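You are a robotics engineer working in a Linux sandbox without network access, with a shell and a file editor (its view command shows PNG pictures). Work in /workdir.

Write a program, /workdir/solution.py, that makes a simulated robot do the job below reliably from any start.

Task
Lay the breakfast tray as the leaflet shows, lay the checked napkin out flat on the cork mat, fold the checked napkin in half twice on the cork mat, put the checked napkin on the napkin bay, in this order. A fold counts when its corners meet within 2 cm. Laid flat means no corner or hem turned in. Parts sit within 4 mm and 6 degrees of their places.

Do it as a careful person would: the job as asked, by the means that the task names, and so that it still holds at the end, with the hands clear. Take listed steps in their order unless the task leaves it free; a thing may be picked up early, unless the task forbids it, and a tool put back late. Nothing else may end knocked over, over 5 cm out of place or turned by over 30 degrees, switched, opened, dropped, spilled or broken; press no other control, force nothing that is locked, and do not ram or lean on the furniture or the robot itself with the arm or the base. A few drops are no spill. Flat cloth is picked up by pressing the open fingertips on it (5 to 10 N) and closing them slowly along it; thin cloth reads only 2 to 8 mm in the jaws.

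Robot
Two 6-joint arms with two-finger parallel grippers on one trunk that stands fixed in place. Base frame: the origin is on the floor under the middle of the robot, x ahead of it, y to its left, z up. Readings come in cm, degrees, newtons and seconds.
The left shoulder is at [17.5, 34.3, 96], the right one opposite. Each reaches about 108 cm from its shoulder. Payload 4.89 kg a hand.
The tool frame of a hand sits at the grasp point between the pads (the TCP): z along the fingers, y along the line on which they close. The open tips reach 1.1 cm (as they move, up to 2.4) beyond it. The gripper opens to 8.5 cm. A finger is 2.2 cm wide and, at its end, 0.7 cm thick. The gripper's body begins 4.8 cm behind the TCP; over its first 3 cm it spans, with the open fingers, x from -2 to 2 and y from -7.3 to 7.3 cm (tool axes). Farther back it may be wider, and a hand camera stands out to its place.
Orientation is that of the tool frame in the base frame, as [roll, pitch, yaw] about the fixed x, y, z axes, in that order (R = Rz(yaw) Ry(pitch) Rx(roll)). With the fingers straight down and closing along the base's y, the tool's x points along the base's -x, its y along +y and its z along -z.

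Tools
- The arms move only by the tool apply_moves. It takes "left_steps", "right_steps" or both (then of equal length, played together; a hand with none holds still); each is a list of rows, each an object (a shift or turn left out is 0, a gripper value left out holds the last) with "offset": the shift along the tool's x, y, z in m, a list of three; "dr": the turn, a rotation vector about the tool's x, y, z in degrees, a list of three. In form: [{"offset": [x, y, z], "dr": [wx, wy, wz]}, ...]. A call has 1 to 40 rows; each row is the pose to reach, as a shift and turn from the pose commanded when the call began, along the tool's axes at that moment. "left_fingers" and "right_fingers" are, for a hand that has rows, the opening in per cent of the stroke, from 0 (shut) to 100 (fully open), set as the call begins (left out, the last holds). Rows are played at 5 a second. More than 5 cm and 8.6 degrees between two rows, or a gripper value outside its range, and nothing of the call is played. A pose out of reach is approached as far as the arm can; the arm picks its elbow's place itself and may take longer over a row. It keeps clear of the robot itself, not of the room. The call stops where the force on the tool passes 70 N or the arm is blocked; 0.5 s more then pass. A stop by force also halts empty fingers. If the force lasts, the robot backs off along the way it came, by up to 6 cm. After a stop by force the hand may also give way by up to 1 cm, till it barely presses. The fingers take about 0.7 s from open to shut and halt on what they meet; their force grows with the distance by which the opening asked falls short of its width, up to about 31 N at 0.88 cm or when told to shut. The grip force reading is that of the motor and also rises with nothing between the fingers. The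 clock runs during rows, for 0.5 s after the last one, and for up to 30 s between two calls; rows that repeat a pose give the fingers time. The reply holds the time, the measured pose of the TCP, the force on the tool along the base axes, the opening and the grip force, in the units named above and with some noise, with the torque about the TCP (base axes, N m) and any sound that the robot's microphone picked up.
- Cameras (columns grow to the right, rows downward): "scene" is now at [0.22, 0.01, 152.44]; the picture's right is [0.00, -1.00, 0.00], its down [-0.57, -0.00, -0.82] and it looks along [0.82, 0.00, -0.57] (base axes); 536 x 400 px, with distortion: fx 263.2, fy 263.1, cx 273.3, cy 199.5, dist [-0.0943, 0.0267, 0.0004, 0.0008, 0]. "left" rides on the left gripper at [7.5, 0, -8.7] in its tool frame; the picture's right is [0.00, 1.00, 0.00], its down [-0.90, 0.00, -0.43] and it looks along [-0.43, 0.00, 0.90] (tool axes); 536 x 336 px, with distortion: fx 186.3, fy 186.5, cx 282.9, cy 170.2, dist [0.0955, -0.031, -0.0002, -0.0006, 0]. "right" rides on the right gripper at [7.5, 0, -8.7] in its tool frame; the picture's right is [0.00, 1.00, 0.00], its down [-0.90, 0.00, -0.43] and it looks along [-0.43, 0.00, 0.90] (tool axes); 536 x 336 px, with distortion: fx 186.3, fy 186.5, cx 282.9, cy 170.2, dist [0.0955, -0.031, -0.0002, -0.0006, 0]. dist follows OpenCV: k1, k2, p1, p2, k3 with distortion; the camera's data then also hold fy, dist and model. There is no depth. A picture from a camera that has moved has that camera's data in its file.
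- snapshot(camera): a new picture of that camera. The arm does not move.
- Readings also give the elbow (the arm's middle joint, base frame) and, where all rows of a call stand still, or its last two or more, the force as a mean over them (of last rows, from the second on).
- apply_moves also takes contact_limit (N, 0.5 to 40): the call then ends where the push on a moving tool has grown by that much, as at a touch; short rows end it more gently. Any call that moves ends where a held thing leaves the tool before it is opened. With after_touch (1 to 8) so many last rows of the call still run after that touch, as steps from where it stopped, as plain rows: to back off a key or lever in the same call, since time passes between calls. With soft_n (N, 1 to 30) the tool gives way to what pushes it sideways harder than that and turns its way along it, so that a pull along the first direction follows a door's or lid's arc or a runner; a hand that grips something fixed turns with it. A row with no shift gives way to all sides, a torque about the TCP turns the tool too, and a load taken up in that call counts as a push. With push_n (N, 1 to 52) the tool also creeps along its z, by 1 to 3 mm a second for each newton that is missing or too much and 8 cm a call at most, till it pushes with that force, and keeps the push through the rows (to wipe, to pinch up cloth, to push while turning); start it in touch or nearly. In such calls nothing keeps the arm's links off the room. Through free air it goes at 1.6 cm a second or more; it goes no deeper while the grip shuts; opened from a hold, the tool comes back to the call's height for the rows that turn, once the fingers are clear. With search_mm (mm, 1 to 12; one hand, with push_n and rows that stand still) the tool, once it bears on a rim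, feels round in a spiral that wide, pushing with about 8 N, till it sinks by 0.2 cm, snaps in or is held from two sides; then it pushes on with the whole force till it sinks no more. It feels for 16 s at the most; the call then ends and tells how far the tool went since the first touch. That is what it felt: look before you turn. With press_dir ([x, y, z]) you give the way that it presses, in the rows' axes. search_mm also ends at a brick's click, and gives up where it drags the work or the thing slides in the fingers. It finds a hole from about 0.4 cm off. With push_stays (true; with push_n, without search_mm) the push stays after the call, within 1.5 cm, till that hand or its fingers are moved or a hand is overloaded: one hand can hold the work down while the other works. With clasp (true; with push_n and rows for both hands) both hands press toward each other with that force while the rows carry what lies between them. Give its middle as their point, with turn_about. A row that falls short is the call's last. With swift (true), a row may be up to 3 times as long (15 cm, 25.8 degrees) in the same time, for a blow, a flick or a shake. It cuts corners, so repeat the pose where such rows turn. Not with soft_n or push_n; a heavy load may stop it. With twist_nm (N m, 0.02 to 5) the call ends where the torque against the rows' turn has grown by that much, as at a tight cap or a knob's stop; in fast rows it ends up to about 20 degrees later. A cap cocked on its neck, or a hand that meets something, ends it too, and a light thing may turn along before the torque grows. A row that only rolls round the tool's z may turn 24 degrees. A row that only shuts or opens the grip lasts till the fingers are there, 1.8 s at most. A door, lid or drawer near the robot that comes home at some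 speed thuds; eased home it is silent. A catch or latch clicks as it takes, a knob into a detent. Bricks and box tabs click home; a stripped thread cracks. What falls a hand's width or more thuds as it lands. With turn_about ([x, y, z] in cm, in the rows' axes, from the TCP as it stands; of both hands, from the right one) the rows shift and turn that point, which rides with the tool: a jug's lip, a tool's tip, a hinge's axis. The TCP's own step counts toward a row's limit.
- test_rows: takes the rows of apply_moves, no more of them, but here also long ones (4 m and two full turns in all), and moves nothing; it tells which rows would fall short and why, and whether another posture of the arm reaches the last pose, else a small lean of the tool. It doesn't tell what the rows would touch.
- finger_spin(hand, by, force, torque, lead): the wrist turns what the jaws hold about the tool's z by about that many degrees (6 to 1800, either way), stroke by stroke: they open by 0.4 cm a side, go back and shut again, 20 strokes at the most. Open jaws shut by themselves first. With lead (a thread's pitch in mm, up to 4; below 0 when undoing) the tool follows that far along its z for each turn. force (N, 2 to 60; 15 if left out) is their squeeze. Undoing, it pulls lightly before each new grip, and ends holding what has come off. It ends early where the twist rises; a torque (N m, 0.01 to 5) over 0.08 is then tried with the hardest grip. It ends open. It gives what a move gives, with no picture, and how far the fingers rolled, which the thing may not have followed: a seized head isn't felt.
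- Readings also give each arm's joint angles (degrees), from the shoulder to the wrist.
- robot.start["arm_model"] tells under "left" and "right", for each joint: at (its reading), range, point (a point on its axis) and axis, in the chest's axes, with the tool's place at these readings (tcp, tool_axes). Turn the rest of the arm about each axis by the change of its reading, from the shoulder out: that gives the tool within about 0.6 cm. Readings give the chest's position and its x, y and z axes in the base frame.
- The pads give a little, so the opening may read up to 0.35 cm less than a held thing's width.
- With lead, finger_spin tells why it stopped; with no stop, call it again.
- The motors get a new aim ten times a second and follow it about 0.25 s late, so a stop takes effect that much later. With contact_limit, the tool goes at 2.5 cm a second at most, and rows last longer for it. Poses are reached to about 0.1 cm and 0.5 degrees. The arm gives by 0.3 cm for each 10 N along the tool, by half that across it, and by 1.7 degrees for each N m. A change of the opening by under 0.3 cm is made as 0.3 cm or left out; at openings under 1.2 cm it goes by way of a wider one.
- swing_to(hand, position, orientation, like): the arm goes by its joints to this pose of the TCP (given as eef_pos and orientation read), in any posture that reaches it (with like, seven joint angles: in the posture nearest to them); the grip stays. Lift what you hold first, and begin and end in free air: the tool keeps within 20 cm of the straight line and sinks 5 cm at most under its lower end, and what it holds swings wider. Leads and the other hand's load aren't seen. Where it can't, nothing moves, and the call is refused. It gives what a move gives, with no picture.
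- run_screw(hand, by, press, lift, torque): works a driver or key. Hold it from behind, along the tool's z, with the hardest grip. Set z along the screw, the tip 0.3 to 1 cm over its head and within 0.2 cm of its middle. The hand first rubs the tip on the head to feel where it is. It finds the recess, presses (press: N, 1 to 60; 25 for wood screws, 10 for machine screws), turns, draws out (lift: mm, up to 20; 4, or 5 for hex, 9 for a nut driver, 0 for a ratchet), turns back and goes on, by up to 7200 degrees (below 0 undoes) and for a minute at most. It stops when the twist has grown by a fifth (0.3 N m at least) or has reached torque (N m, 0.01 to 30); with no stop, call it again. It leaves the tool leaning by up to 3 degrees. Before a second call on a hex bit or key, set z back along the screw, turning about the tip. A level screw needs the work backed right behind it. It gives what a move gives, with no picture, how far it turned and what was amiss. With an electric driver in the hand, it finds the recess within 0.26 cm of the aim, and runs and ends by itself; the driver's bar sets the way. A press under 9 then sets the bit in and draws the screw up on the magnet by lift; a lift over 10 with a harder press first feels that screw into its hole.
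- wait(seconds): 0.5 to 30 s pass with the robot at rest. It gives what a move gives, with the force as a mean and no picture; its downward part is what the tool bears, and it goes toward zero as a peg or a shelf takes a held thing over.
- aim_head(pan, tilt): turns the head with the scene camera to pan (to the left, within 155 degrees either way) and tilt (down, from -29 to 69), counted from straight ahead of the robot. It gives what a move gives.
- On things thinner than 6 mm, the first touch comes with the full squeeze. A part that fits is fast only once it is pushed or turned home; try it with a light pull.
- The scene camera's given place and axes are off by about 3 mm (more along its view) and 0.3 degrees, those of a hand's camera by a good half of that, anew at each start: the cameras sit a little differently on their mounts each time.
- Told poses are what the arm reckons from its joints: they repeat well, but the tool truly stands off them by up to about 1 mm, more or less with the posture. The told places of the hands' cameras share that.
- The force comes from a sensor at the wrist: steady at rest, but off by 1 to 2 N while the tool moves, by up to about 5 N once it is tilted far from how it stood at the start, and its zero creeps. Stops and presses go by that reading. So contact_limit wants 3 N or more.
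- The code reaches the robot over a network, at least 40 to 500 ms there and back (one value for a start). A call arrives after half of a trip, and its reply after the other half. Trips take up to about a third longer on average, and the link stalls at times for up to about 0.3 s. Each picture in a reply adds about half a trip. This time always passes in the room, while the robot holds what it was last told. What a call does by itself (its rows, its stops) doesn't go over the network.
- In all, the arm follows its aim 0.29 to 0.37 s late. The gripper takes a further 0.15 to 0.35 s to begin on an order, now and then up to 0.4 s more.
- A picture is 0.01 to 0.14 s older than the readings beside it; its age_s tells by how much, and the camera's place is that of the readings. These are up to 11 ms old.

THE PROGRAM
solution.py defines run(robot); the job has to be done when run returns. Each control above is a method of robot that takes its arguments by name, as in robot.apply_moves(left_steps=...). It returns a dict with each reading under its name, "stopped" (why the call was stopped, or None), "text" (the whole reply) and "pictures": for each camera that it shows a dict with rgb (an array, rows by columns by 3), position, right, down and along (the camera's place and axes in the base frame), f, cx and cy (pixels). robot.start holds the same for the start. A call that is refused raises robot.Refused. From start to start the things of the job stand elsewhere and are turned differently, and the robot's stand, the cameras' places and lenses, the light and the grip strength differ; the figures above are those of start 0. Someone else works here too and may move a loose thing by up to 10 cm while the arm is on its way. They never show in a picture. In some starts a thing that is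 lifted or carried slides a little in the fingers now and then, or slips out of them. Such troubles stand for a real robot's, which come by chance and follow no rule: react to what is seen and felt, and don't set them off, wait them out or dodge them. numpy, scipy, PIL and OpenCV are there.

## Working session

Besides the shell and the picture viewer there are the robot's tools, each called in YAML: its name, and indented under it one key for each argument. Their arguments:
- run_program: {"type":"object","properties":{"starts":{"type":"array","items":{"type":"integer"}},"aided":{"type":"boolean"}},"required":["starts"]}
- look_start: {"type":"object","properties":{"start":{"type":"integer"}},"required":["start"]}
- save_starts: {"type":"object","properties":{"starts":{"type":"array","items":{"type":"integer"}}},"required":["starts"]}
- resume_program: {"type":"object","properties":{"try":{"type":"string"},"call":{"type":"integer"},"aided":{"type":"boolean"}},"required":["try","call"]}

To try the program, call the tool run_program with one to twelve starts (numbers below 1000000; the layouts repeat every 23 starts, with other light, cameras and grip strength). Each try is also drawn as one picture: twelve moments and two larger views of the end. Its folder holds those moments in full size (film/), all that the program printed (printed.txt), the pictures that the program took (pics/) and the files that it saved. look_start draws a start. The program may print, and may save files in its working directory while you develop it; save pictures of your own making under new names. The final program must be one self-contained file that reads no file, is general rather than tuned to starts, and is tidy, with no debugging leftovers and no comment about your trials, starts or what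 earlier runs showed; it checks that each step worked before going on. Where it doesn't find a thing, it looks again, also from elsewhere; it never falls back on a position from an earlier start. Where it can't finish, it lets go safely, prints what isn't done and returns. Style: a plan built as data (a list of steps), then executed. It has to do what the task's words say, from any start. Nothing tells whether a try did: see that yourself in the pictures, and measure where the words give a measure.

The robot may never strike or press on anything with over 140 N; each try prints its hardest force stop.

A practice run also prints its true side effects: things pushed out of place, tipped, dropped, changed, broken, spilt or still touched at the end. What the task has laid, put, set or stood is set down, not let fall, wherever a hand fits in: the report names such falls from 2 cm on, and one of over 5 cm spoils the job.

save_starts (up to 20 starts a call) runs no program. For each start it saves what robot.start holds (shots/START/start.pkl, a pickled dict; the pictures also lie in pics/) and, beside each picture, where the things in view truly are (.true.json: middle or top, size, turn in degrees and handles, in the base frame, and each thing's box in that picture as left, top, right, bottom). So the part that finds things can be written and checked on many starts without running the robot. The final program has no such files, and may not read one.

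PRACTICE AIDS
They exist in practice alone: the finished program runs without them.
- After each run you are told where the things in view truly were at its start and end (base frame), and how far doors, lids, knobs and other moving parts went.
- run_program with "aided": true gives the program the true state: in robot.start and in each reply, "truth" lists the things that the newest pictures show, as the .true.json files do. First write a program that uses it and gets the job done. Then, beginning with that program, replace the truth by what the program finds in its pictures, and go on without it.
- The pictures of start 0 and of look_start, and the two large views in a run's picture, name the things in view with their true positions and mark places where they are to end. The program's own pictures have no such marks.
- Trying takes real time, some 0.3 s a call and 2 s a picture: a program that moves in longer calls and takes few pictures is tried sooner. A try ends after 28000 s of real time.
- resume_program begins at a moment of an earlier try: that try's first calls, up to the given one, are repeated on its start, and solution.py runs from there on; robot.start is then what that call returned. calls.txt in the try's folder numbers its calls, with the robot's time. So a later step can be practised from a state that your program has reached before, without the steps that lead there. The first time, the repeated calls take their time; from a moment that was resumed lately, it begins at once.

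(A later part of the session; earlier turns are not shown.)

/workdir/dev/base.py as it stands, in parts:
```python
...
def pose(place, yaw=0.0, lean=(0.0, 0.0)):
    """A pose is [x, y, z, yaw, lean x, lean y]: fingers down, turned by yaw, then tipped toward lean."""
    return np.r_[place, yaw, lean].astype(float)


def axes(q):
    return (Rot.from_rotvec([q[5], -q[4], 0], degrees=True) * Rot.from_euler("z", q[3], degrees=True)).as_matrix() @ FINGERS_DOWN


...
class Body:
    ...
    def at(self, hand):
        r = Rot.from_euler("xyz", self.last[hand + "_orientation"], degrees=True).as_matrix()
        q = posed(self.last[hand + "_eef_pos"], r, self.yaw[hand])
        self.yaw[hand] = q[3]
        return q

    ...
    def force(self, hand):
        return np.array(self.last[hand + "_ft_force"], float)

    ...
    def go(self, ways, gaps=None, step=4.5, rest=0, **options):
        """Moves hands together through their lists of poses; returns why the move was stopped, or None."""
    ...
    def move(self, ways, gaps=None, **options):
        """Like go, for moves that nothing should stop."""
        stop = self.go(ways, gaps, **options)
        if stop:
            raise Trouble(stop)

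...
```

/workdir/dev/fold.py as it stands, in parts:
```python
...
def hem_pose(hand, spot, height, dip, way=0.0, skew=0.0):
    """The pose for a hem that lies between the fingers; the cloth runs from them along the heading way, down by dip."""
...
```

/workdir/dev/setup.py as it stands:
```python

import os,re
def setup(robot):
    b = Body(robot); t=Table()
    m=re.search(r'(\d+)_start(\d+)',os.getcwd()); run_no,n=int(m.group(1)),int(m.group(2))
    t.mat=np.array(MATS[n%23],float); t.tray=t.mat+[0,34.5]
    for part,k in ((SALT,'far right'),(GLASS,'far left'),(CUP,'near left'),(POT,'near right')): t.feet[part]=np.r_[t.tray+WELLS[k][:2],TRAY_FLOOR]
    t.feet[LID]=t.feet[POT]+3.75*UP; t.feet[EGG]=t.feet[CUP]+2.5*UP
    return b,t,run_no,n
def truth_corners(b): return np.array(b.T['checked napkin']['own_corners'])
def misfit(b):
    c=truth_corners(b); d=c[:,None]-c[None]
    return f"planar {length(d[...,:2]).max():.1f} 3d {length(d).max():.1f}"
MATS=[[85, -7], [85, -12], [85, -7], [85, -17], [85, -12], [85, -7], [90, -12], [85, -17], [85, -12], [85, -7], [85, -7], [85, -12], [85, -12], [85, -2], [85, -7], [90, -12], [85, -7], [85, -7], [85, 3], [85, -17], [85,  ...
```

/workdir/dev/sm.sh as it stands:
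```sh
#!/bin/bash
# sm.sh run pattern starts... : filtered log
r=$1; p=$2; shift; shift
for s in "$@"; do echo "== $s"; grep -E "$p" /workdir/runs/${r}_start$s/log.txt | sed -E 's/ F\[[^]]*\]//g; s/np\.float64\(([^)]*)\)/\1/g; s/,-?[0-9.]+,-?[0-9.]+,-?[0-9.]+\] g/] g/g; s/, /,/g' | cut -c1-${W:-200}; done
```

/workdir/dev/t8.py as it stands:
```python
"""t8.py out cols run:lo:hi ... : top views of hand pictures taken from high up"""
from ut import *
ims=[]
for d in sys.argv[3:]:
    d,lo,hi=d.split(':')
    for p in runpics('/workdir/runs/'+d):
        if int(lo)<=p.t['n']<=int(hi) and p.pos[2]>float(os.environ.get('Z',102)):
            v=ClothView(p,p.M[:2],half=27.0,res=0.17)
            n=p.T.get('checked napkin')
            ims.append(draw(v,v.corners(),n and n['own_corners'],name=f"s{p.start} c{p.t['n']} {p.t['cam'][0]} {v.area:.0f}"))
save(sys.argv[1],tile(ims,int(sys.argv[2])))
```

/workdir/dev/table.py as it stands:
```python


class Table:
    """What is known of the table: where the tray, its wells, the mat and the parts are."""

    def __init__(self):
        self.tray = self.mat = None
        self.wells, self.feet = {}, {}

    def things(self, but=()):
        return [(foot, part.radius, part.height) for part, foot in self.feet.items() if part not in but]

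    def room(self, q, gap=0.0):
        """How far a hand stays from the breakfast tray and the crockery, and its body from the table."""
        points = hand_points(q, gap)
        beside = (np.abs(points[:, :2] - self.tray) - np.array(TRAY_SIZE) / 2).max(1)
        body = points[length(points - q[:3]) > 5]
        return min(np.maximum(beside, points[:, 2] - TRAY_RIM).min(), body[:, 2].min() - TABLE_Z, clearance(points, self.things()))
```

View /tmp/a.png

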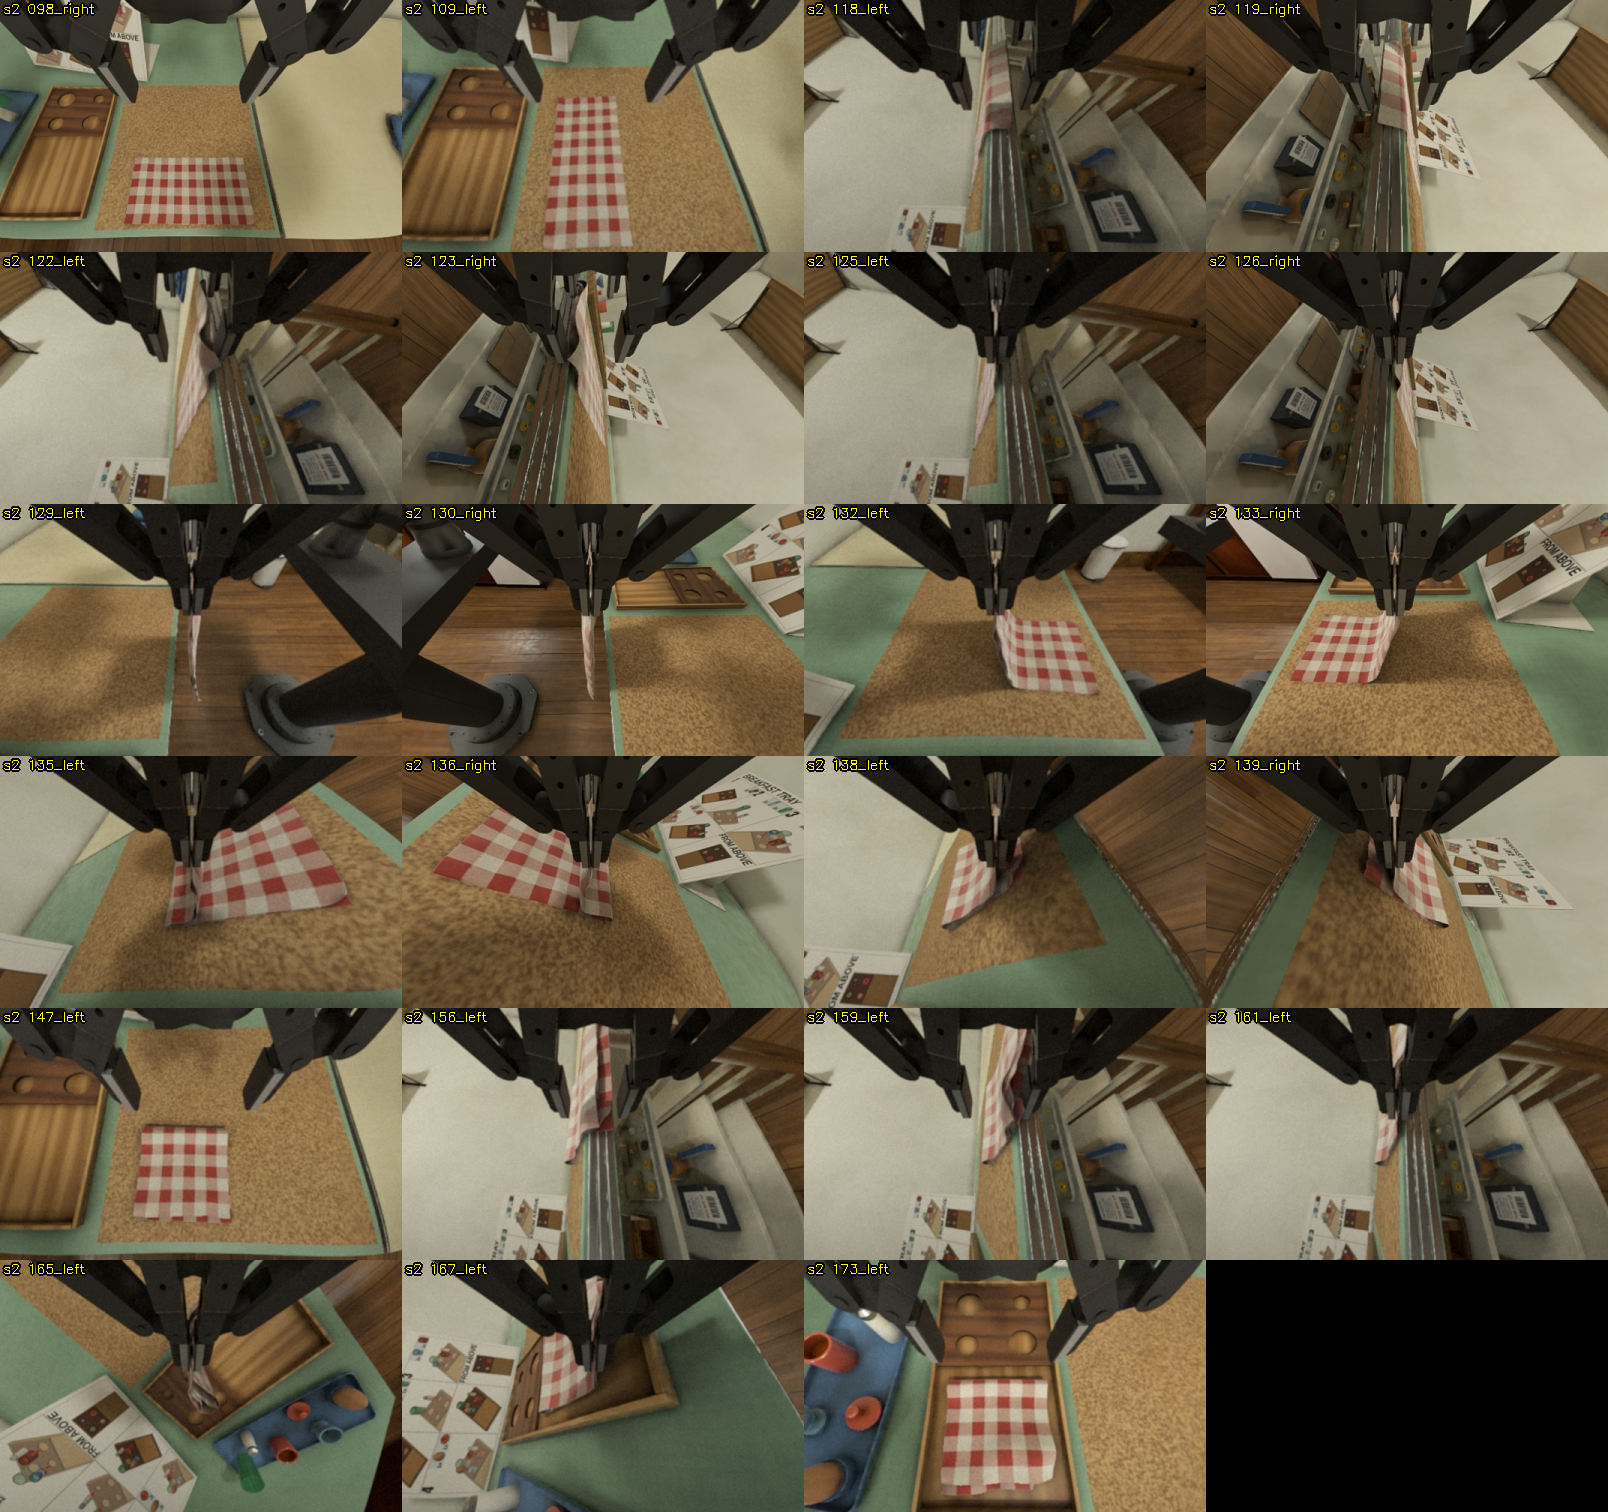

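```bash
cd /workdir/dev; cat > e31.py <<'E'

def run(robot):
    b,t,r,n=setup(robot)
    xe=t.mat[0]-23.5; y=np.clip(0,t.mat[1]-13,t.mat[1]+13)
    b.move({'right':pose([50,-40,98],0)})
    b.move({'left':[pose([55,20,95],-60),hem_pose('left',[xe-4,y],12,40)]},{'left':0})
    out=[]
    for z in (-0.7,-1.6,-2.6,-4.0):
        b.move({'left':hem_pose('left',[xe-2,y],z,10)})
        b.move({'left':hem_pose('left',[xe-0.6,y],z,10)},rest=1)
        f0=b.force('left')
        stop=b.go({'left':hem_pose('left',[xe+2,y],z,10)},step=0.15,contact_limit=3)
        q=b.at('left'); tip=q[:3]+2.4*axes(q)[:,2]
        out.append(f"z{z}: {tip[0]+0.12-t.mat[0]:.2f} F{(b.force('left')-f0).round(1)} {(stop or '')[:12]}")
        b.move({'left':hem_pose('left',[xe-2,y],z,10)})
    print(*out,sep=' | ')
E
./mk.sh base.py vis.py see.py ex.py table.py cloth.py fold.py setup.py e31.py
```

```text
(no output)
```

run_program:
  starts: [2,6,7,18]
  aided: true

```text
start 2: the program ran to its end; ended at 31 s after 18 calls; force stops 0; side effects: none; picture: runs/045_start2/film.png
truly, at the start (base frame, cm): juice glass middle [98.3, 52.0, 78.2], turned -5.0 degrees; salt shaker middle [92.7, 46.0, 77.6], turned -5.0 degrees; marmalade pot middle [87.9, 53.2, 76.6], turned -5.0 degrees; egg cup middle [77.7, 54.4, 76.3], turned -5.0 degrees; marmalade pot lid middle [78.9, 47.3, 75.8], turned 166.0 degrees; boiled egg middle [70.4, 49.1, 77.5], turned -5.0 degrees; checked napkin middle [81.3, -11.5, 76.0], its own corners [[75.5, -8.2, 74.1], [80.9, -20.1, 74.2], [77.2, -13.6, 78.2], [76.3, 0.2, 74.1]], 20% lying open; cork mat top [85.0, -7.0, 74.0], turned -90.0 degrees; napkin bay top [76.6, 27.5, 74.6], turned -90.0 degrees; crockery tray middle [84.6, 50.8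, 75.0], turned -95.0 degrees; breakfast tray middle [85.0, 27.5, 74.9], turned -90.0 degrees
truly, at the end (base frame, cm): juice glass middle [98.3, 52.0, 78.2], turned -5.0 degrees; salt shaker middle [92.7, 46.0, 77.6], turned -5.0 degrees; marmalade pot middle [87.9, 53.2, 76.6], turned -5.0 degrees; egg cup middle [77.7, 54.4, 76.3], turned -5.0 degrees; marmalade pot lid middle [78.9, 47.3, 75.8], turned 166.0 degrees; boiled egg middle [70.4, 49.1, 77.5], turned -5.0 degrees; checked napkin middle [81.3, -11.5, 76.0], its own corners [[75.5, -8.2, 74.1], [80.9, -20.1, 74.2], [77.2, -13.6, 78.2], [76.3, 0.2, 74.1]], 20% lying open; cork mat top [85.0, -7.0, 74.0], turned -90.0 degrees; napkin bay top [76.6, 27.5, 74.6], turned -90.0 degrees; breakfast tray middle [85.0, 27.5, 74.9], turned -90.0 degrees
z-0.7: -22.83 F[-0.6 -1.  -0.2] stopped in r | z-1.6: -22.83 F[ 0.1 -0.4 -0.9] stopped in r | z-2.6: -22.84 F[ 0.  -0.2  0.1] stopped in r | z-4.0: -22.25 F[ 0.1  0.4 -0.6] stopped in r

start 6: the program ran to its end; ended at 31 s after 18 calls; force stops 0; side effects: none; picture: runs/045_start6/film.png
truly, at the start (base frame, cm): juice glass middle [102.6, 48.8, 78.2], turned 6.0 degrees; salt shaker middle [98.3, 41.8, 77.6], turned 6.0 degrees; marmalade pot middle [92.1, 47.9, 76.6], turned 6.0 degrees; egg cup middle [82.0, 47.1, 76.3], turned 6.0 degrees; marmalade pot lid middle [87.3, 41.4, 75.8], turned 6.0 degrees; boiled egg middle [75.8, 40.4, 77.5], turned 6.0 degrees; checked napkin middle [87.2, -10.1, 75.9], its own corners [[80.8, -7.4, 74.1], [88.0, -18.9, 74.3], [84.6, -14.7, 78.1], [81.0, 1.2, 74.1]], 20% lying open; napkin bay top [81.6, 22.5, 74.6], turned -90.0 degrees
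truly, at the end (base frame, cm): juice glass middle [102.6, 48.8, 78.2], turned 6.0 degrees; salt shaker middle [98.3, 41.8, 77.6], turned 6.0 degrees; marmalade pot middle [92.1, 47.9, 76.6], turned 6.0 degrees; egg cup middle [82.0, 47.1, 76.3], turned 6.0 degrees; marmalade pot lid middle [87.3, 41.4, 75.8], turned 6.0 degrees; boiled egg middle [75.8, 40.4, 77.5], turned 6.0 degrees; checked napkin middle [87.2, -10.1, 75.9], its own corners [[80.8, -7.4, 74.1], [88.0, -18.9, 74.3], [84.6, -14.7, 78.1], [81.0, 1.2, 74.1]], 20% lying open; napkin bay top [81.6, 22.5, 74.6], turned -90.0 degrees; breakfast tray middle [90.0, 22.5, 74.9], turned -90.0 degrees
z-0.7: -22.94 F[ 0.3 -0.5  0. ] stopped in r | z-1.6: -22.95 F[-0.6 -0.4 -0.3] stopped in r | z-2.6: -22.94 F[-0.3 -0.1 -0.3] stopped in r | z-4.0: -22.44 F[-0.7  0.1 -0.9] stopped in r

start 7: the program ran to its end; ended at 32 s after 18 calls; force stops 0; side effects: none; picture: runs/045_start7/film.png
truly, at the start (base frame, cm): juice glass middle [100.3, 40.7, 78.2], turned -10.0 degrees; salt shaker middle [94.3, 35.2, 77.6], turned -10.0 degrees; marmalade pot middle [90.0, 42.7, 76.6], turned -10.0 degrees; egg cup middle [80.0, 44.8, 76.3], turned -10.0 degrees; marmalade pot lid middle [83.6, 37.9, 75.8], turned -10.0 degrees; boiled egg middle [72.3, 40.0, 77.5], turned -10.0 degrees; checked napkin middle [92.3, -18.9, 76.2], its own corners [[86.8, -18.8, 74.1], [96.8, -26.9, 74.4], [91.0, -24.7, 77.2], [86.3, -8.1, 74.1]], 18% lying open; cork mat top [85.0, -17.0, 74.0], turned -90.0 degrees; napkin bay top [76.6, 17.5, 74.6], turned -90.0 degrees
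truly, at the end (base frame, cm): juice glass middle [100.3, 40.7, 78.2], turned -10.0 degrees; salt shaker middle [94.3, 35.2, 77.6], turned -10.0 degrees; marmalade pot middle [90.0, 42.7, 76.6], turned -10.0 degrees; egg cup middle [80.0, 44.8, 76.3], turned -10.0 degrees; marmalade pot lid middle [83.6, 37.9, 75.8], turned -10.0 degrees; boiled egg middle [72.3, 40.0, 77.5], turned -10.0 degrees; checked napkin middle [92.3, -18.9, 76.2], its own corners [[86.8, -18.8, 74.1], [96.8, -26.9, 74.4], [91.0, -24.7, 77.2], [86.3, -8.1, 74.1]], 18% lying open; cork mat top [85.0, -17.0, 74.0], turned -90.0 degrees; napkin bay top [76.6, 17.5, 74.6], turned -90.0 degrees; breakfast tray middle [85.0, 17.5, 74.9], turned -90.0 degrees
z-0.7: -22.81 F[-0.4 -0.2 -0.4] stopped in r | z-1.6: -22.85 F[ 0.  -0.2 -0.1] stopped in r | z-2.6: -22.84 F[-0.2 -0.3 -0.2] stopped in r | z-4.0: -22.14 F[ 0.1 -0.5 -0.2] stopped in r

start 18: the program ran to its end; ended at 33 s after 18 calls; force stops 0; side effects: none; picture: runs/045_start18/film.png
truly, at the start (base frame, cm): juice glass middle [98.9, 60.7, 78.2], turned 2.0 degrees; salt shaker middle [94.2, 54.0, 77.6], turned 2.0 degrees; marmalade pot middle [88.4, 60.4, 76.6], turned 2.0 degrees; egg cup middle [78.2, 60.3, 76.3], turned 2.0 degrees; marmalade pot lid middle [83.2, 54.3, 75.8], turned 2.0 degrees; boiled egg middle [71.7, 54.0, 77.5], turned 2.0 degrees; checked napkin middle [82.7, 4.1, 75.8], its own corners [[78.1, 8.1, 74.3], [84.1, -4.2, 74.3], [79.5, 1.4, 78.1], [77.2, 15.2, 74.1]], 19% lying open; napkin bay top [76.6, 37.5, 74.6], turned -90.0 degrees; crockery tray middle [85.5, 57.6, 75.0], turned -88.0 degrees
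truly, at the end (base frame, cm): juice glass middle [98.9, 60.7, 78.2], turned 2.0 degrees; salt shaker middle [94.2, 54.0, 77.6], turned 2.0 degrees; marmalade pot middle [88.4, 60.4, 76.6], turned 2.0 degrees; egg cup middle [78.2, 60.3, 76.3], turned 2.0 degrees; marmalade pot lid middle [83.2, 54.3, 75.8], turned 2.0 degrees; boiled egg middle [71.7, 54.0, 77.5], turned 2.0 degrees; checked napkin middle [82.7, 4.1, 75.8], its own corners [[78.1, 8.1, 74.3], [84.1, -4.2, 74.3], [79.5, 1.4, 78.1], [77.2, 15.2, 74.1]], 19% lying open; napkin bay top [76.6, 37.5, 74.6], turned -90.0 degrees
z-0.7: -22.85 F[-0.3 -0.2  0.4] stopped in r | z-1.6: -22.83 F[-0.5 -0.6 -0.3] stopped in r | z-2.6: -22.83 F[ 0.  -0.1  0.1] stopped in r | z-4.0: -22.18 F[ 0.4 -0.2 -0.2] stopped in r
```

```bash
cd /workdir/dev; cat see.py tray.py e15.py
```

```text
# ---------------------------------------------------------------- seeing the trays and the crockery

TRAY_SIZE, TRAY_FLOOR, TRAY_RIM, WELL_TOP = (38.0, 21.0), 74.6, 75.8, 75.0
MAT_SIZE = (2 * MAT_HALF, 2 * MAT_HALF)
CROCKERY_FLOOR, BAY = 74.4, np.array([-8.4, 0.0])

# Ranges of redness, yellowness and brightness (see Picture.tint).
COLOURS = {"green": [(-0.55, -0.16), (-0.12, 0.4), (-1.2, 0.3)],
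           "white": [(0.10, 0.27), (-0.28, -0.05), (-0.3, 1.5)],
           "red": [(0.62, 1.4), (-0.15, 0.3), (-1.0, 0.8)],
           "marmalade": [(0.6, 1.4), (0.3, 1.8), (-2.0, -0.2)],
           "pale blue": [(-0.15, 0.06), (-0.31, -0.13), (-1.5, 0.8)],
           "shell": [(0.39, 0.56), (0.07, 0.27), (-0.5, 0.6)]}


@dataclass(eq=False)
class Part:
    """A round thing. Rings are (height over its foot, radius)."""
    name: str
    outline: list       # rings that span its silhouette
    rims: list          # rings that show as edges from above
    patches: list       # rings with their colour
    grip: tuple         # where it is held: height, width, and depth between the fingers

    @property
    def height(self):
        return max(z for z, _ in self.outline)

    @property
    def radius(self):
        return max(r for _, r in self.outline)


EGG_RINGS = [(2.55 - (2.55 if a < 90 else 3.05) * unit(a)[0], 2.15 * unit(a)[1]) for a in range(45, 181, 9)]
GLASS = Part("juice glass", [(0, 2.38), (7.5, 2.8)], [(7.5, 2.8)], [(1.5, 1.6, "green"), (6, 2, "green")], (7.0, 5.6, 2.8))
SALT = Part("salt shaker", [(0, 1.4), (0.4, 1.5), (2, 1.48), (5.7, 1.25), (6.5, 0.7)], [],
            [(1, 0.9, "white"), (2.5, 0.9, "white")], (3.2, 2.9, 1.0))
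POT = Part("marmalade pot", [(0, 2.35), (4.4, 2.4)], [(4.4, 2.4), (4.4, 1.95)],
           [(4.4, 2.18, "red"), (3.8, 0.9, "marmalade")], (3.4, 4.8, 1.2))
CUP = Part("egg cup", [(0, 1.9), (3.8, 2.35)], [(3.8, 2.35), (3.8, 1.95)],
           [(3.8, 2.15, "pale blue"), (3.5, 1.1, "pale blue")], (3.7, 4.7, 1.5))
LID = Part("marmalade pot lid", [(0.6, 2.45), (0.9, 2.45), (2.9, 0.6)], [],
           [(0.9, 1.9, "red"), (1.2, 1.0, "red"), (2.4, 0.3, "red")], (2.3, 1.5, 0.6))
EGG = Part("boiled egg", EGG_RINGS, [], [(2.7, 1.6, "shell"), (4, 0.7, "shell")], (2.55, 4.3, 0.5))
PARTS = (SALT, GLASS, CUP, POT, EGG, LID)

# The wells of the breakfast tray: place from the tray's middle, and radius.
WELLS = {"far left": (14.25, 4.75, 2.52), "far right": (14.62, -5.27, 1.63),
         "near left": (5.65, 4.95, 2.05), "near right": (6.05, -5.03, 2.55)}


def find_board(pic, size, around, within, step):
    """The middle of a wooden or cork rectangle on the green table, or None."""
    half = np.array(size) / 2
    places = np.r_[around[:2], TABLE_Z + 0.3] + grid(half + within + 3, step)
    pixels = pic.project(places)
    red, yellow, _ = np.moveaxis(pic.sample(pic.tint, pixels), -1, 0)
    warm = ramp(red, 0.15, 0.28) * ramp(yellow, -0.5, -0.3) * pic.shows(pixels)
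    green = ramp(np.hypot(red, yellow), 0.22, 0.12) * pic.shows(pixels)

    def total(layer, grown):
        box = 2 * np.round((half + grown) / step).astype(int) + 1
        return ndimage.uniform_filter(layer, box, mode="constant") * box.prod()

    def band(layer, inner, outer):
        return (total(layer, outer) - total(layer, inner)) / (total(np.ones_like(layer), outer) - total(np.ones_like(layer), inner)).max()

    score = band(warm - green, -2, 0) + band(green - warm, 0, 2) + band(warm - green, -half.min(), 0)
    best = np.unravel_index(np.argmax(score), score.shape)
    return places[best][:2] if score[best] > 1.5 else None


def find_well(pic, near, radius):
    """The middle of an empty well's rim, or None."""
    rays = circle(1.0)
    middle = np.r_[near[:2], WELL_TOP]
    for slack in (1.0, 0.6):
        points = middle + rays[:, None] * (radius + np.arange(slack, -slack, -0.03))[:, None]
        pixels = pic.project(points)
        slope = length(ndimage.gaussian_filter1d(pic.sample(pic.log, pixels), 1.5, axis=1, order=1))
        edges = (slope == ndimage.maximum_filter1d(slope, 5, axis=1)) & (slope > 0.45 * slope.max(1, keepdims=True))
        edges[:, :2] = False
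        rim = points[np.arange(len(rays)), edges.argmax(1), :2][pic.shows(pixels).all(1) & edges.any(1)]
        if len(rim) < 36:
            return None
        fit = optimize.least_squares(lambda c: length(rim - c[:2]) - c[2], np.r_[middle[:2], radius], loss="cauchy", f_scale=0.06)
        middle[:2] = fit.x[:2]
    return middle if np.median(np.abs(fit.fun)) < 0.08 and abs(fit.x[2] - radius) < 0.2 else None


def colour_match(pic, part, feet):
    """How well the picture has the part's colours if it stands at each of these places (0 to 1)."""
    shares = []
    for z, radius, colour in part.patches:
        pixels = pic.project(feet[..., None, :] + circle(radius, z, 10))
        low, high = np.array(COLOURS[colour]).T
        tint = pic.sample(pic.tint, pixels)
        match = ramp(np.maximum(low - tint, tint - high).max(-1), 0.06, 0.0)
        shares.append((match * pic.shows(pixels)).mean(-1))
    return np.prod(shares, axis=0) ** (1 / len(shares))


def contour(pic, part, foot):
    """Points of the part that show as edges, from its foot, and the edges' normals in the picture."""
    cloud = np.vstack([circle(r, z) for z, r in part.outline])
    hull = cloud[cv2.convexHull(pic.project(foot + cloud).astype(np.float32), returnPoints=False).ravel()]
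    points, normals = [], []
    for loop in [hull] + [circle(r, z) for z, r in part.rims]:
        loop = np.vstack([loop, loop[:1]])
        run = np.r_[0, np.cumsum(length(np.diff(pic.project(foot + loop), axis=0)))]
        loop = np.stack([np.interp(np.linspace(0, run[-1], 48, endpoint=False), run, c) for c in loop.T], -1)
        along = pic.project(foot + np.roll(loop, 1, 0)) - pic.project(foot + np.roll(loop, -1, 0))
        points.append(loop)
        normals.append(along[:, ::-1] * [1, -1] / (length(along)[:, None] + 1e-9))
    return np.vstack(points), np.vstack(normals)


def edge_match(pic, part, foot, offsets):
    """How sharply the part's edges show if it stands at each offset from foot (0 to 1)."""
    points, normals = contour(pic, part, foot)
    pixels = pic.project(foot + offsets[..., None, :] + points)
    step = length(pic.sample(pic.log, pixels + normals) - pic.sample(pic.log, pixels - normals))
    shown = pic.shows(pixels)
    return (step / (step + 0.4) * shown).sum(-1) / np.maximum(shown.sum(-1), 0.6 * len(points))


def find_part(pic, part, around, within):
    """Where the part stands upright, at the height of around: (foot, score), or None."""
    feet = around + grid(within, 0.4)
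    match = ndimage.gaussian_filter(colour_match(pic, part, feet), 0.8)
    peaks = np.flatnonzero((match == ndimage.maximum_filter(match, 5)) & (match > 0.3))
    found = []
    for foot in feet.reshape(-1, 3)[peaks[np.argsort(-match.ravel()[peaks])][:8]]:
        for half, step in ((1.2, 0.12), (0.16, 0.02)):
            offsets = grid(half, step).reshape(-1, 3)
            score = edge_match(pic, part, foot, offsets)
            if step > 0.1:
                score *= colour_match(pic, part, foot + offsets) ** 0.5
            foot = foot + offsets[np.argmax(score)]
        found.append((foot, score.max() * colour_match(pic, part, foot) ** 0.5))
    return max(found, key=lambda f: f[1], default=None)


# ---------------------------------------------------------------- laying the tray

HOVER_Z, JAW_ROOM, EGG_RING = 86.5, 1.8, 0.3
SEAT_IN = {CUP: 2.0, POT: 3.9}      # height of the foot of what sits in these, over their own foot


class TrayWork:
    """The left hand's work with the crockery."""

    def __init__(self, body, table):
        self.body, self.table = body, table

    def travel(self, q, gap=STROKE):
        """Goes to a pose that is above all the crockery."""
        self.body.raise_to(["left"], HOVER_Z)
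        self.body.move({"left": q}, {"left": gap}, rest=2)

    def view(self, target, distance, yaw=None):
        self.travel(view_pose("left", np.r_[target[:2], WELL_TOP], distance, yaw))
        return self.body.snap("left")

    def find_boards(self):
        body, table = self.body, self.table
        body.move({h: pose([42, 62 * SIDE[h], 104]) for h in HANDS})
        for pan, tilt in ((0, 42), (20, 35), (-20, 35), (0, 55)):
            body.call("aim_head", pan=pan, tilt=tilt)
            pic = body.snap("scene")
            tray, mat = (find_board(pic, size, [85, 5], np.array([25, 55]), 0.5) for size in (TRAY_SIZE, MAT_SIZE))
            if tray is not None and mat is not None:
                break
        else:
            raise Trouble("the breakfast tray and the cork mat are not to be seen")
        pic = self.view(tray - [4, 5], 45, 0)
        table.tray, table.mat = (find_board(pic, size, rough, 4, 0.25) for size, rough in ((TRAY_SIZE, tray), (MAT_SIZE, mat)))
        if table.tray is None or table.mat is None:
            raise Trouble("the hand's camera does not find the tray and the mat again")

    def measure_wells(self):
        """Sights the wells from several sides, and solves for their places and for how the camera sits on the hand."""
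        body, table = self.body, self.table
        middle = table.tray + np.mean(list(WELLS.values()), 0)[:2]
        ahead, sightings = radial("left", middle), []
        for distance, turn in ((30, 0), (20, -50), (20, 50), (20, 0)):
            pic = self.view(middle, distance, ahead + turn)
            r = axes(body.at("left"))
            for k, well in enumerate(WELLS.values()):
                seen = find_well(pic, table.tray + well[:2], well[2])
                if seen is not None:
                    ray = seen - pic.pos
                    onto = np.eye(3) - np.outer(ray, UP) / ray[2]
                    effect = onto @ np.hstack([r, np.cross(r.T, ray).T])
                    sightings.append((k, seen, effect, 20 / length(ray)))
        if len({k for k, *_ in sightings}) < len(WELLS):
            raise Trouble("not every well of the tray is to be seen")

        def misfit(x):
            off = [(seen + effect @ x[:6] - np.r_[x[6:].reshape(-1, 2)[k], 0])[:2] * weight for k, seen, effect, weight in sightings]
            return np.r_[np.ravel(off) / 0.05, x[:3] / 0.17, x[3:6] / np.radians(0.2)]

        first = np.ravel([table.tray + well[:2] for well in WELLS.values()])
        fit = optimize.least_squares(misfit, np.r_[np.zeros(6), first], loss="soft_l1")
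        body.mount_error["left"] += fit.x[:6]
        table.wells = {name: np.r_[xy, TRAY_FLOOR] for name, xy in zip(WELLS, fit.x[6:].reshape(-1, 2))}
        log("mount", fit.x[:3], np.degrees(fit.x[3:6]), len(sightings), "rms", np.std(fit.fun[:-6]) * 0.05, "wells", np.array(list(table.wells.values()))[:, :2])

    def sight(self, pic, part, around, within, least=0.3):
        found = find_part(pic, part, around, within)
        log("  sight", part.name, found[0] if found else None, found[1] if found else 0)
        if found is None or found[1] < least:
            return None
        self.table.feet[part] = found[0]
        return found[0]

    def take_stock(self, parts):
        """Looks for parts beside the tray, from other sides too if one of them is not seen."""
        area, missing = self.table.tray + [0, 25], list(parts)
        for shift, distance, yaw in (([-4, -2], 38, 0), ([8, -2], 26, -30), ([-10, -2], 26, 30), ([0, -14], 36, 0)):
            pic = self.view(area + shift, distance, yaw)
            missing = [part for part in missing if self.sight(
                pic, part, np.r_[area + [0, shift[1]], CROCKERY_FLOOR + EGG_RING * (part is EGG)], (26, 17)) is None]
            if not missing:
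                return
        for part in missing:
            self.table.feet.pop(part, None)

    @staticmethod
    def holding(part, foot, yaw, tilt):
        height, width, depth = part.grip
        q = pose(foot + height * UP, yaw, tilt * unit(yaw))
        return moved(q, (depth - tip_reach(width)) * axes(q)[:, 2])

    def grips(self, part, foot, seat, base):
        """Poses to take the part and to set it down, with one lean, as clear of the other things as may be."""
        things, gap = self.table.things(but=(part, base)), part.grip[1] + JAW_ROOM

        def best(place, tilt):
            options = [(-np.inf, None)]
            for turn in range(-90, 91, 10):
                q = self.holding(part, place, radial("left", place) + turn, tilt)
                if reaches("left", q) and reaches("left", np.r_[q[:2], HOVER_Z, q[3:]]):
                    options.append((min(1.5, clearance(hand_points(q, gap), things)) - abs(turn) / 150, q))
            return max(options, key=lambda o: o[0])

        pairs = [(best(foot, tilt), best(seat, tilt), tilt) for tilt in range(0, 41, 4)]
        take, put, _ = max(pairs, key=lambda p: p[0][0] + p[1][0] - p[2] / 25)
        if take[1] is None or put[1] is None:
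            raise Trouble(f"the {part.name} is out of reach")
        log("  grips", take[1], take[0], put[1], put[0])
        return take[1], put[1]

    def pick(self, part, seat, base):
        """Takes the part; returns the pose at which it then sits on its seat."""
        body, feet = self.body, self.table.feet
        gap = min(STROKE, part.grip[1] + JAW_ROOM)
        for _ in range(4):
            if part not in feet:
                self.take_stock([part])
            if part not in feet:
                raise Trouble(f"the {part.name} is not to be found")
            expected = feet.pop(part)
            take, put = self.grips(part, expected, seat, base)
            self.travel(np.r_[take[:2], HOVER_Z, take[3:]])
            foot = self.sight(body.snap("left"), part, expected, 11)
            if foot is not None and length(foot - expected) < 0.8:
                break
        else:
            raise Trouble(f"the {part.name} does not stay where it is seen")
        take = moved(take, foot - expected)
        body.move({"left": np.r_[take[:2], max(HOVER_Z - 2, take[2]), take[3:]]}, {"left": gap}, rest=3)
        if body.go({"left": take}, step=0.5, rest=1, contact_limit=5):
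            raise Trouble(f"the fingers met something on the way to the {part.name}")
        seen = self.sight(body.snap("left"), part, foot, 1.5, 0.2)
        if seen is None or length(seen - foot) > 0.6:
            raise Trouble(f"the {part.name} is no longer between the fingers")
        aside = axes(take)[:, 0] * [1, 1, 0]
        askew = ((seen + foot) / 2 - foot - body.at("left")[:3] + take[:3]) @ aside / length(aside) ** 2
        body.stay(["left"], 0, rows=5)
        rep("gripped", ["left"])
        if abs(body.gap("left") - part.grip[1]) > 0.7:
            raise Trouble(f"the {part.name} is not in the grip")
        del feet[part]
        return moved(put, -askew * axes(put)[:, 0] * [1, 1, 0] + (body.at("left")[2] - take[2]) * UP), foot

    def carry(self, part, foot, put, seat):
        """Brings the part over its seat, no higher than it takes to clear the rims and the other things."""
        body, things = self.body, self.table.things()
        take = body.at("left")
        for z in np.arange(max(TRAY_RIM + 1.3, seat[2] + 2.2), HOVER_Z, 0.5):
            way = [moved(take, (z - foot[2]) * UP), moved(put, (z - seat[2]) * UP)]
            mix = np.linspace(0, 1, 25)
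            load = np.vstack([np.r_[foot[:2] + s * (seat - foot)[:2], z] + circle(part.radius, 0, 12) for s in mix])
            hand = np.vstack([hand_points(way[0] + s * (way[1] - way[0]), part.grip[1]) for s in mix])
            if clearance(np.vstack([load, hand]), things) > 1.0:
                break
        log("  carry at", z)
        body.move({"left": [way[0], way[0], way[1]]}, step=2.5, rest=1)
        rep("carried", ["left"])

    def set_down(self, part, put, base):
        body = self.body
        body.move({"left": moved(put, 2.0 * UP)}, step=2, rest=1)
        if not body.go({"left": moved(put, -1.0 * UP)}, step=0.2, contact_limit=3.5):
            raise Trouble(f"the {part.name} met nothing at its place")
        body.stay(["left"], rows=2)
        high = body.at("left")[2] - put[2]
        rep(f"touched {high:.2f}", ["left"])
        if high > 0.2 and part is not EGG:
            body.stay(["left"], rows=3, push_n=8, search_mm=4, press_dir=(-axes(put)[2]).tolist())
            rep(f"searched {body.at('left')[2] - put[2]:.2f} " + body.last["text"][:0], ["left"])
        body.stay(["left"], min(STROKE, part.grip[1] + JAW_ROOM), rows=5)

    def seat_of(self, place):
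        if place in SEAT_IN:
            return self.table.feet[place] + SEAT_IN[place] * UP
        return self.table.wells[place]

    def lay(self, part, place):
        body = self.body
        seat, base = self.seat_of(place), place if place in SEAT_IN else None
        put, foot = self.pick(part, seat, base)
        self.carry(part, foot, put, seat)
        self.set_down(part, put, base)
        self.travel(np.r_[put[:2], max(HOVER_Z, seat[2] + part.height + 4), put[3:]])
        seen = self.sight(body.snap("left"), part, seat, 4, 0.2)
        t = body.T.get(part.name)
        log("LAID", part.name, None if seen is None else seen - seat, t and (t["centre"], t["tilt"], t["foot_top_z"]))
        if seen is None or length(seen - seat) > 0.25:
            raise Trouble(f"the {part.name} does not sit in its place")

def run(robot):
    b = Body(robot); t=Table(); w=TrayWork(b,t)
    try:
        w.find_boards(); w.measure_wells(); w.take_stock(PARTS)
        for part,place in [(SALT,'far right'),(GLASS,'far left'),(CUP,'near left'),(POT,'near right'),(EGG,CUP),(LID,POT)]:
            for k in range(3):
                try:
                    w.lay(part,place); break
                except Trouble as e:
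                    log('TROUBLE',str(e)); print(e)
                    if 'does not sit' in str(e) and part in t.feet: break
                    b.stay(['left'],part.grip[1]+1.8,rows=4)
        w.view(t.tray+[10,0],26)
    except Exception: print(traceback.format_exc()[-400:])
```

```bash
cd /workdir/dev; W=150 ./sm.sh 041 'survey|TROUBLE|corner|combed|drawn |quad|laid|Error' 21 6 | sed -E 's/: +\[\[.*\]\] / /' | cut -c1-140 | head -90; Z=96 python3 t8.py /tmp/a.png 6 041_start21:0:300
```

```text
== 21
[3.0 c2] survey 171 0.17
[39.7 c19] drawn out: r [94.9,-32.1,79.0] g0.2/42.0 [[65.3,-25.0,74.1],[84.1,-21.8,75.0],[90.8,-34.1,74.1],[82.7,-11.7,74.1]] 0.38
[42.7 c21] drawn 400.29 30.31 1 [('R',[80.9,-11.5],0.9,25),('W',[65.4,-24.9],0.9,30),('R',[91.0,-34.2],0.66,4),('P',[94.9,-34.8],0.51,3)]
[63.2 c29] laid 25.2: l [93.4,-6.7,83.4] g0.2/41.9 | r [93.8,-31.5,83.2] g0.2/41.8 [[69.6,-14.7,74.1],[82.1,-33.8,74.1],[90.4,-32.2,77.3],[9
[72.6 c34] survey 606 0.6
[93.3 c43] drawn out: r [94.9,-32.1,79.0] g0.16/42.0 [[94.7,-32.3,76.6],[66.7,-25.7,74.2],[82.2,-7.7,74.1],[68.9,-31.8,74.1]] 0.44
[96.2 c45] drawn 432.14 29.91 1 [('P',[69.1,-31.6],0.91,26),('P',[82.0,-6.0],0.86,29),('P',[66.7,-25.6],0.68,29),('P',[94.9,-34.4],0.48,2)]
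[117.4 c53] laid 39.2: l [93.6,-5.9,83.6] g0.16/41.8 | r [93.9,-44.6,83.2] g0.16/41.8 [[93.7,-44.7,80.7],[78.7,-21.5,74.4],[95.9,-7.3,81.1],
[126.8 c58] survey 464 0.52
[147.6 c67] drawn out: r [95.0,-32.0,79.0] g0.16/41.5 [[66.6,-30.4,75.6],[61.4,-11.9,73.7],[71.5,-23.4,74.1],[94.6,-32.2,76.5]] 0.42
[150.4 c69] drawn 425.42 38.97 0 [('P',[61.4,-12.0],0.88,39),('W',[66.3,-32.8],0.7,29),('P',[86.2,-32.4],0.48,9),('P',[95.6,-35.5],0.4,4)]
[172.7 c77] laid 39.1: l [93.6,-5.7,83.5] g0.16/41.9 | r [93.8,-44.8,83.3] g0.16/42.0 [[80.6,-21.5,74.8],[93.9,-2.9,78.7],[81.1,-22.9,74.1],
[183.1 c82] survey 418 0.46
[204.3 c91] drawn out: r [95.0,-32.0,79.0] g0.16/41.9 [[70.4,-8.0,75.3],[73.3,-26.5,74.4],[94.1,-30.3,76.8],[67.8,-24.4,74.7]] 0.49
[207.4 c93] drawn 500.33 34.9 0 [('P',[66.7,-26.0],0.68,29),('P',[94.5,-34.1],0.44,2),('P',[99.2,-32.7],0.21,4)]
[229.6 c101] laid 27.4: l [93.6,-5.8,83.4] g0.2/41.7 | r [93.8,-32.8,83.2] g0.16/41.5 [[92.4,0.5,75.0],[84.1,-13.3,74.1],[93.1,-31.0,80.9],[
[239.3 c106] survey 431 0.44
[259.6 c115] drawn out: r [95.1,-32.0,79.1] g0.16/41.6 [[71.7,-4.3,74.9],[67.6,-30.4,74.8],[95.9,-32.9,76.2],[65.8,-29.2,75.0]] 0.42
[262.5 c117] drawn 419.99 36.3 0 [('W',[71.6,-4.1],0.81,37),('P',[67.5,-30.7],0.74,28),('P',[65.0,-29.3],0.67,30),('P',[74.9,-5.1],0.61,34)]
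[285.4 c125] laid 39.2: l [93.6,-5.8,83.4] g0.16/41.6 | r [93.8,-44.8,83.3] g0.16/42.0 [[92.2,-4.3,79.8],[83.0,-24.1,74.4],[94.7,-45.7,80.5]
[295.1 c130] survey 403 0.48
[317.7 c139] drawn out: r [95.1,-31.9,79.0] g0.16/41.8 [[93.6,-33.4,78.4],[66.7,-26.6,74.1],[84.6,-23.9,74.1],[68.8,-31.7,74.1]] 0.39
[320.6 c141] drawn 378.85 29.53 0 [('P',[69.1,-32.8],0.84,26),('W',[79.6,-12.0],0.53,25),('P',[66.6,-26.5],0.52,29),('P',[96.0,-32.0],0.37,1
[351.8 c155] drawn out: r [95.0,-32.1,79.0] g0.16/42.3 [[72.1,-25.2,74.2],[59.1,-14.8,72.1],[68.3,-24.3,74.1],[94.7,-32.3,76.5]] 0.56
[354.6 c157] drawn 580.24 39.58 0 [('P',[65.4,-34.6],0.81,30),('P',[61.7,-23.8],0.78,34),('W',[73.7,-10.1],0.77,31),('R',[63.0,-28.2],0.74,3
[375.1 c165] laid 32.6: l [93.5,-5.8,83.3] g0.2/42.2 | r [93.8,-38.2,83.2] g0.16/41.6 [[89.2,-13.1,74.4],[86.5,1.3,74.2],[72.2,-25.9,74.1],[
== 6
[3.1 c2] survey 200 0.2
[26.5 c13] drawn out: r [99.9,-27.0,79.0] g0.19/39.1 [[71.7,-18.8,74.2],[68.8,-16.0,74.1],[89.1,-19.6,74.6],[98.3,-20.6,74.8]] 0.42
[29.3 c15] drawn 442.47 33.04 0 [('P',[98.4,-20.9],0.74,7),('P',[81.0,-6.9],0.56,28),('P',[101.5,-32.6],0.44,5),('R',[101.2,-27.4],0.37,1)]
[48.7 c23] laid 26.7: l [99.0,0.0,81.2] g0.19/38.6 | r [99.7,-27.2,81.3] g0.19/38.8 [[90.9,0.7,74.2],[90.4,3.1,74.1],[84.9,-28.0,74.1],[91.8
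[57.7 c28] survey 554 0.56
[91.5 c40] laid 28.6: l [99.0,0.2,81.3] g0.13/39.0 | r [99.7,-28.9,81.4] g0.16/38.3 [[73.0,0.5,74.1],[100.5,-1.4,80.0],[100.2,-28.3,79.1],[7
[100.8 c45] survey 977 0.99
[100.8 c45] quad [[104.13,0.67],[72.36,0.32],[73.33,-31.17],[103.85,-30.23]] [30.9,31.78,31.51,30.54] [0.92,0.19,0.53,-0.09] 0.37
[107.3 c48] corner 0 [1.3,0.37,0.27] [104.4   0.9] 0.99
[107.3 c48] TROUBLE no hand reaches a turned corner of the napkin
[117.8 c53] survey 979 0.99
[117.8 c53] quad [[104.14,0.66],[72.34,0.31],[73.31,-31.05],[103.86,-30.41]] [31.07,31.81,31.38,30.56] [0.92,0.2,0.45,0.04] 0.41
[124.4 c56] corner 0 [1.32,0.38,0.29] [104.4   0.9] 0.99
[124.4 c56] TROUBLE no hand reaches a turned corner of the napkin
[135.3 c61] survey 978 0.99
[135.3 c61] quad [[104.13,0.64],[72.32,0.29],[73.29,-31.23],[103.85,-30.29]] [30.93,31.82,31.54,30.57] [0.9,0.2,0.52,-0.05] 0.49
[141.9 c64] corner 0 [1.28,0.4,0.29] [104.4   0.9] 0.99
[141.9 c64] TROUBLE no hand reaches a turned corner of the napkin
[152.8 c69] survey 979 0.99
[152.8 c69] quad [[104.2,0.68],[72.36,0.33],[73.33,-31.03],[103.92,-30.39]] [31.07,31.84,31.37,30.59] [0.97,0.19,0.55,0.0] 0.4
[159.4 c72] corner 0 [1.3,0.46,0.33] [104.4   0.9] 0.99
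[159.4 c72] TROUBLE no hand reaches a turned corner of the napkin
```

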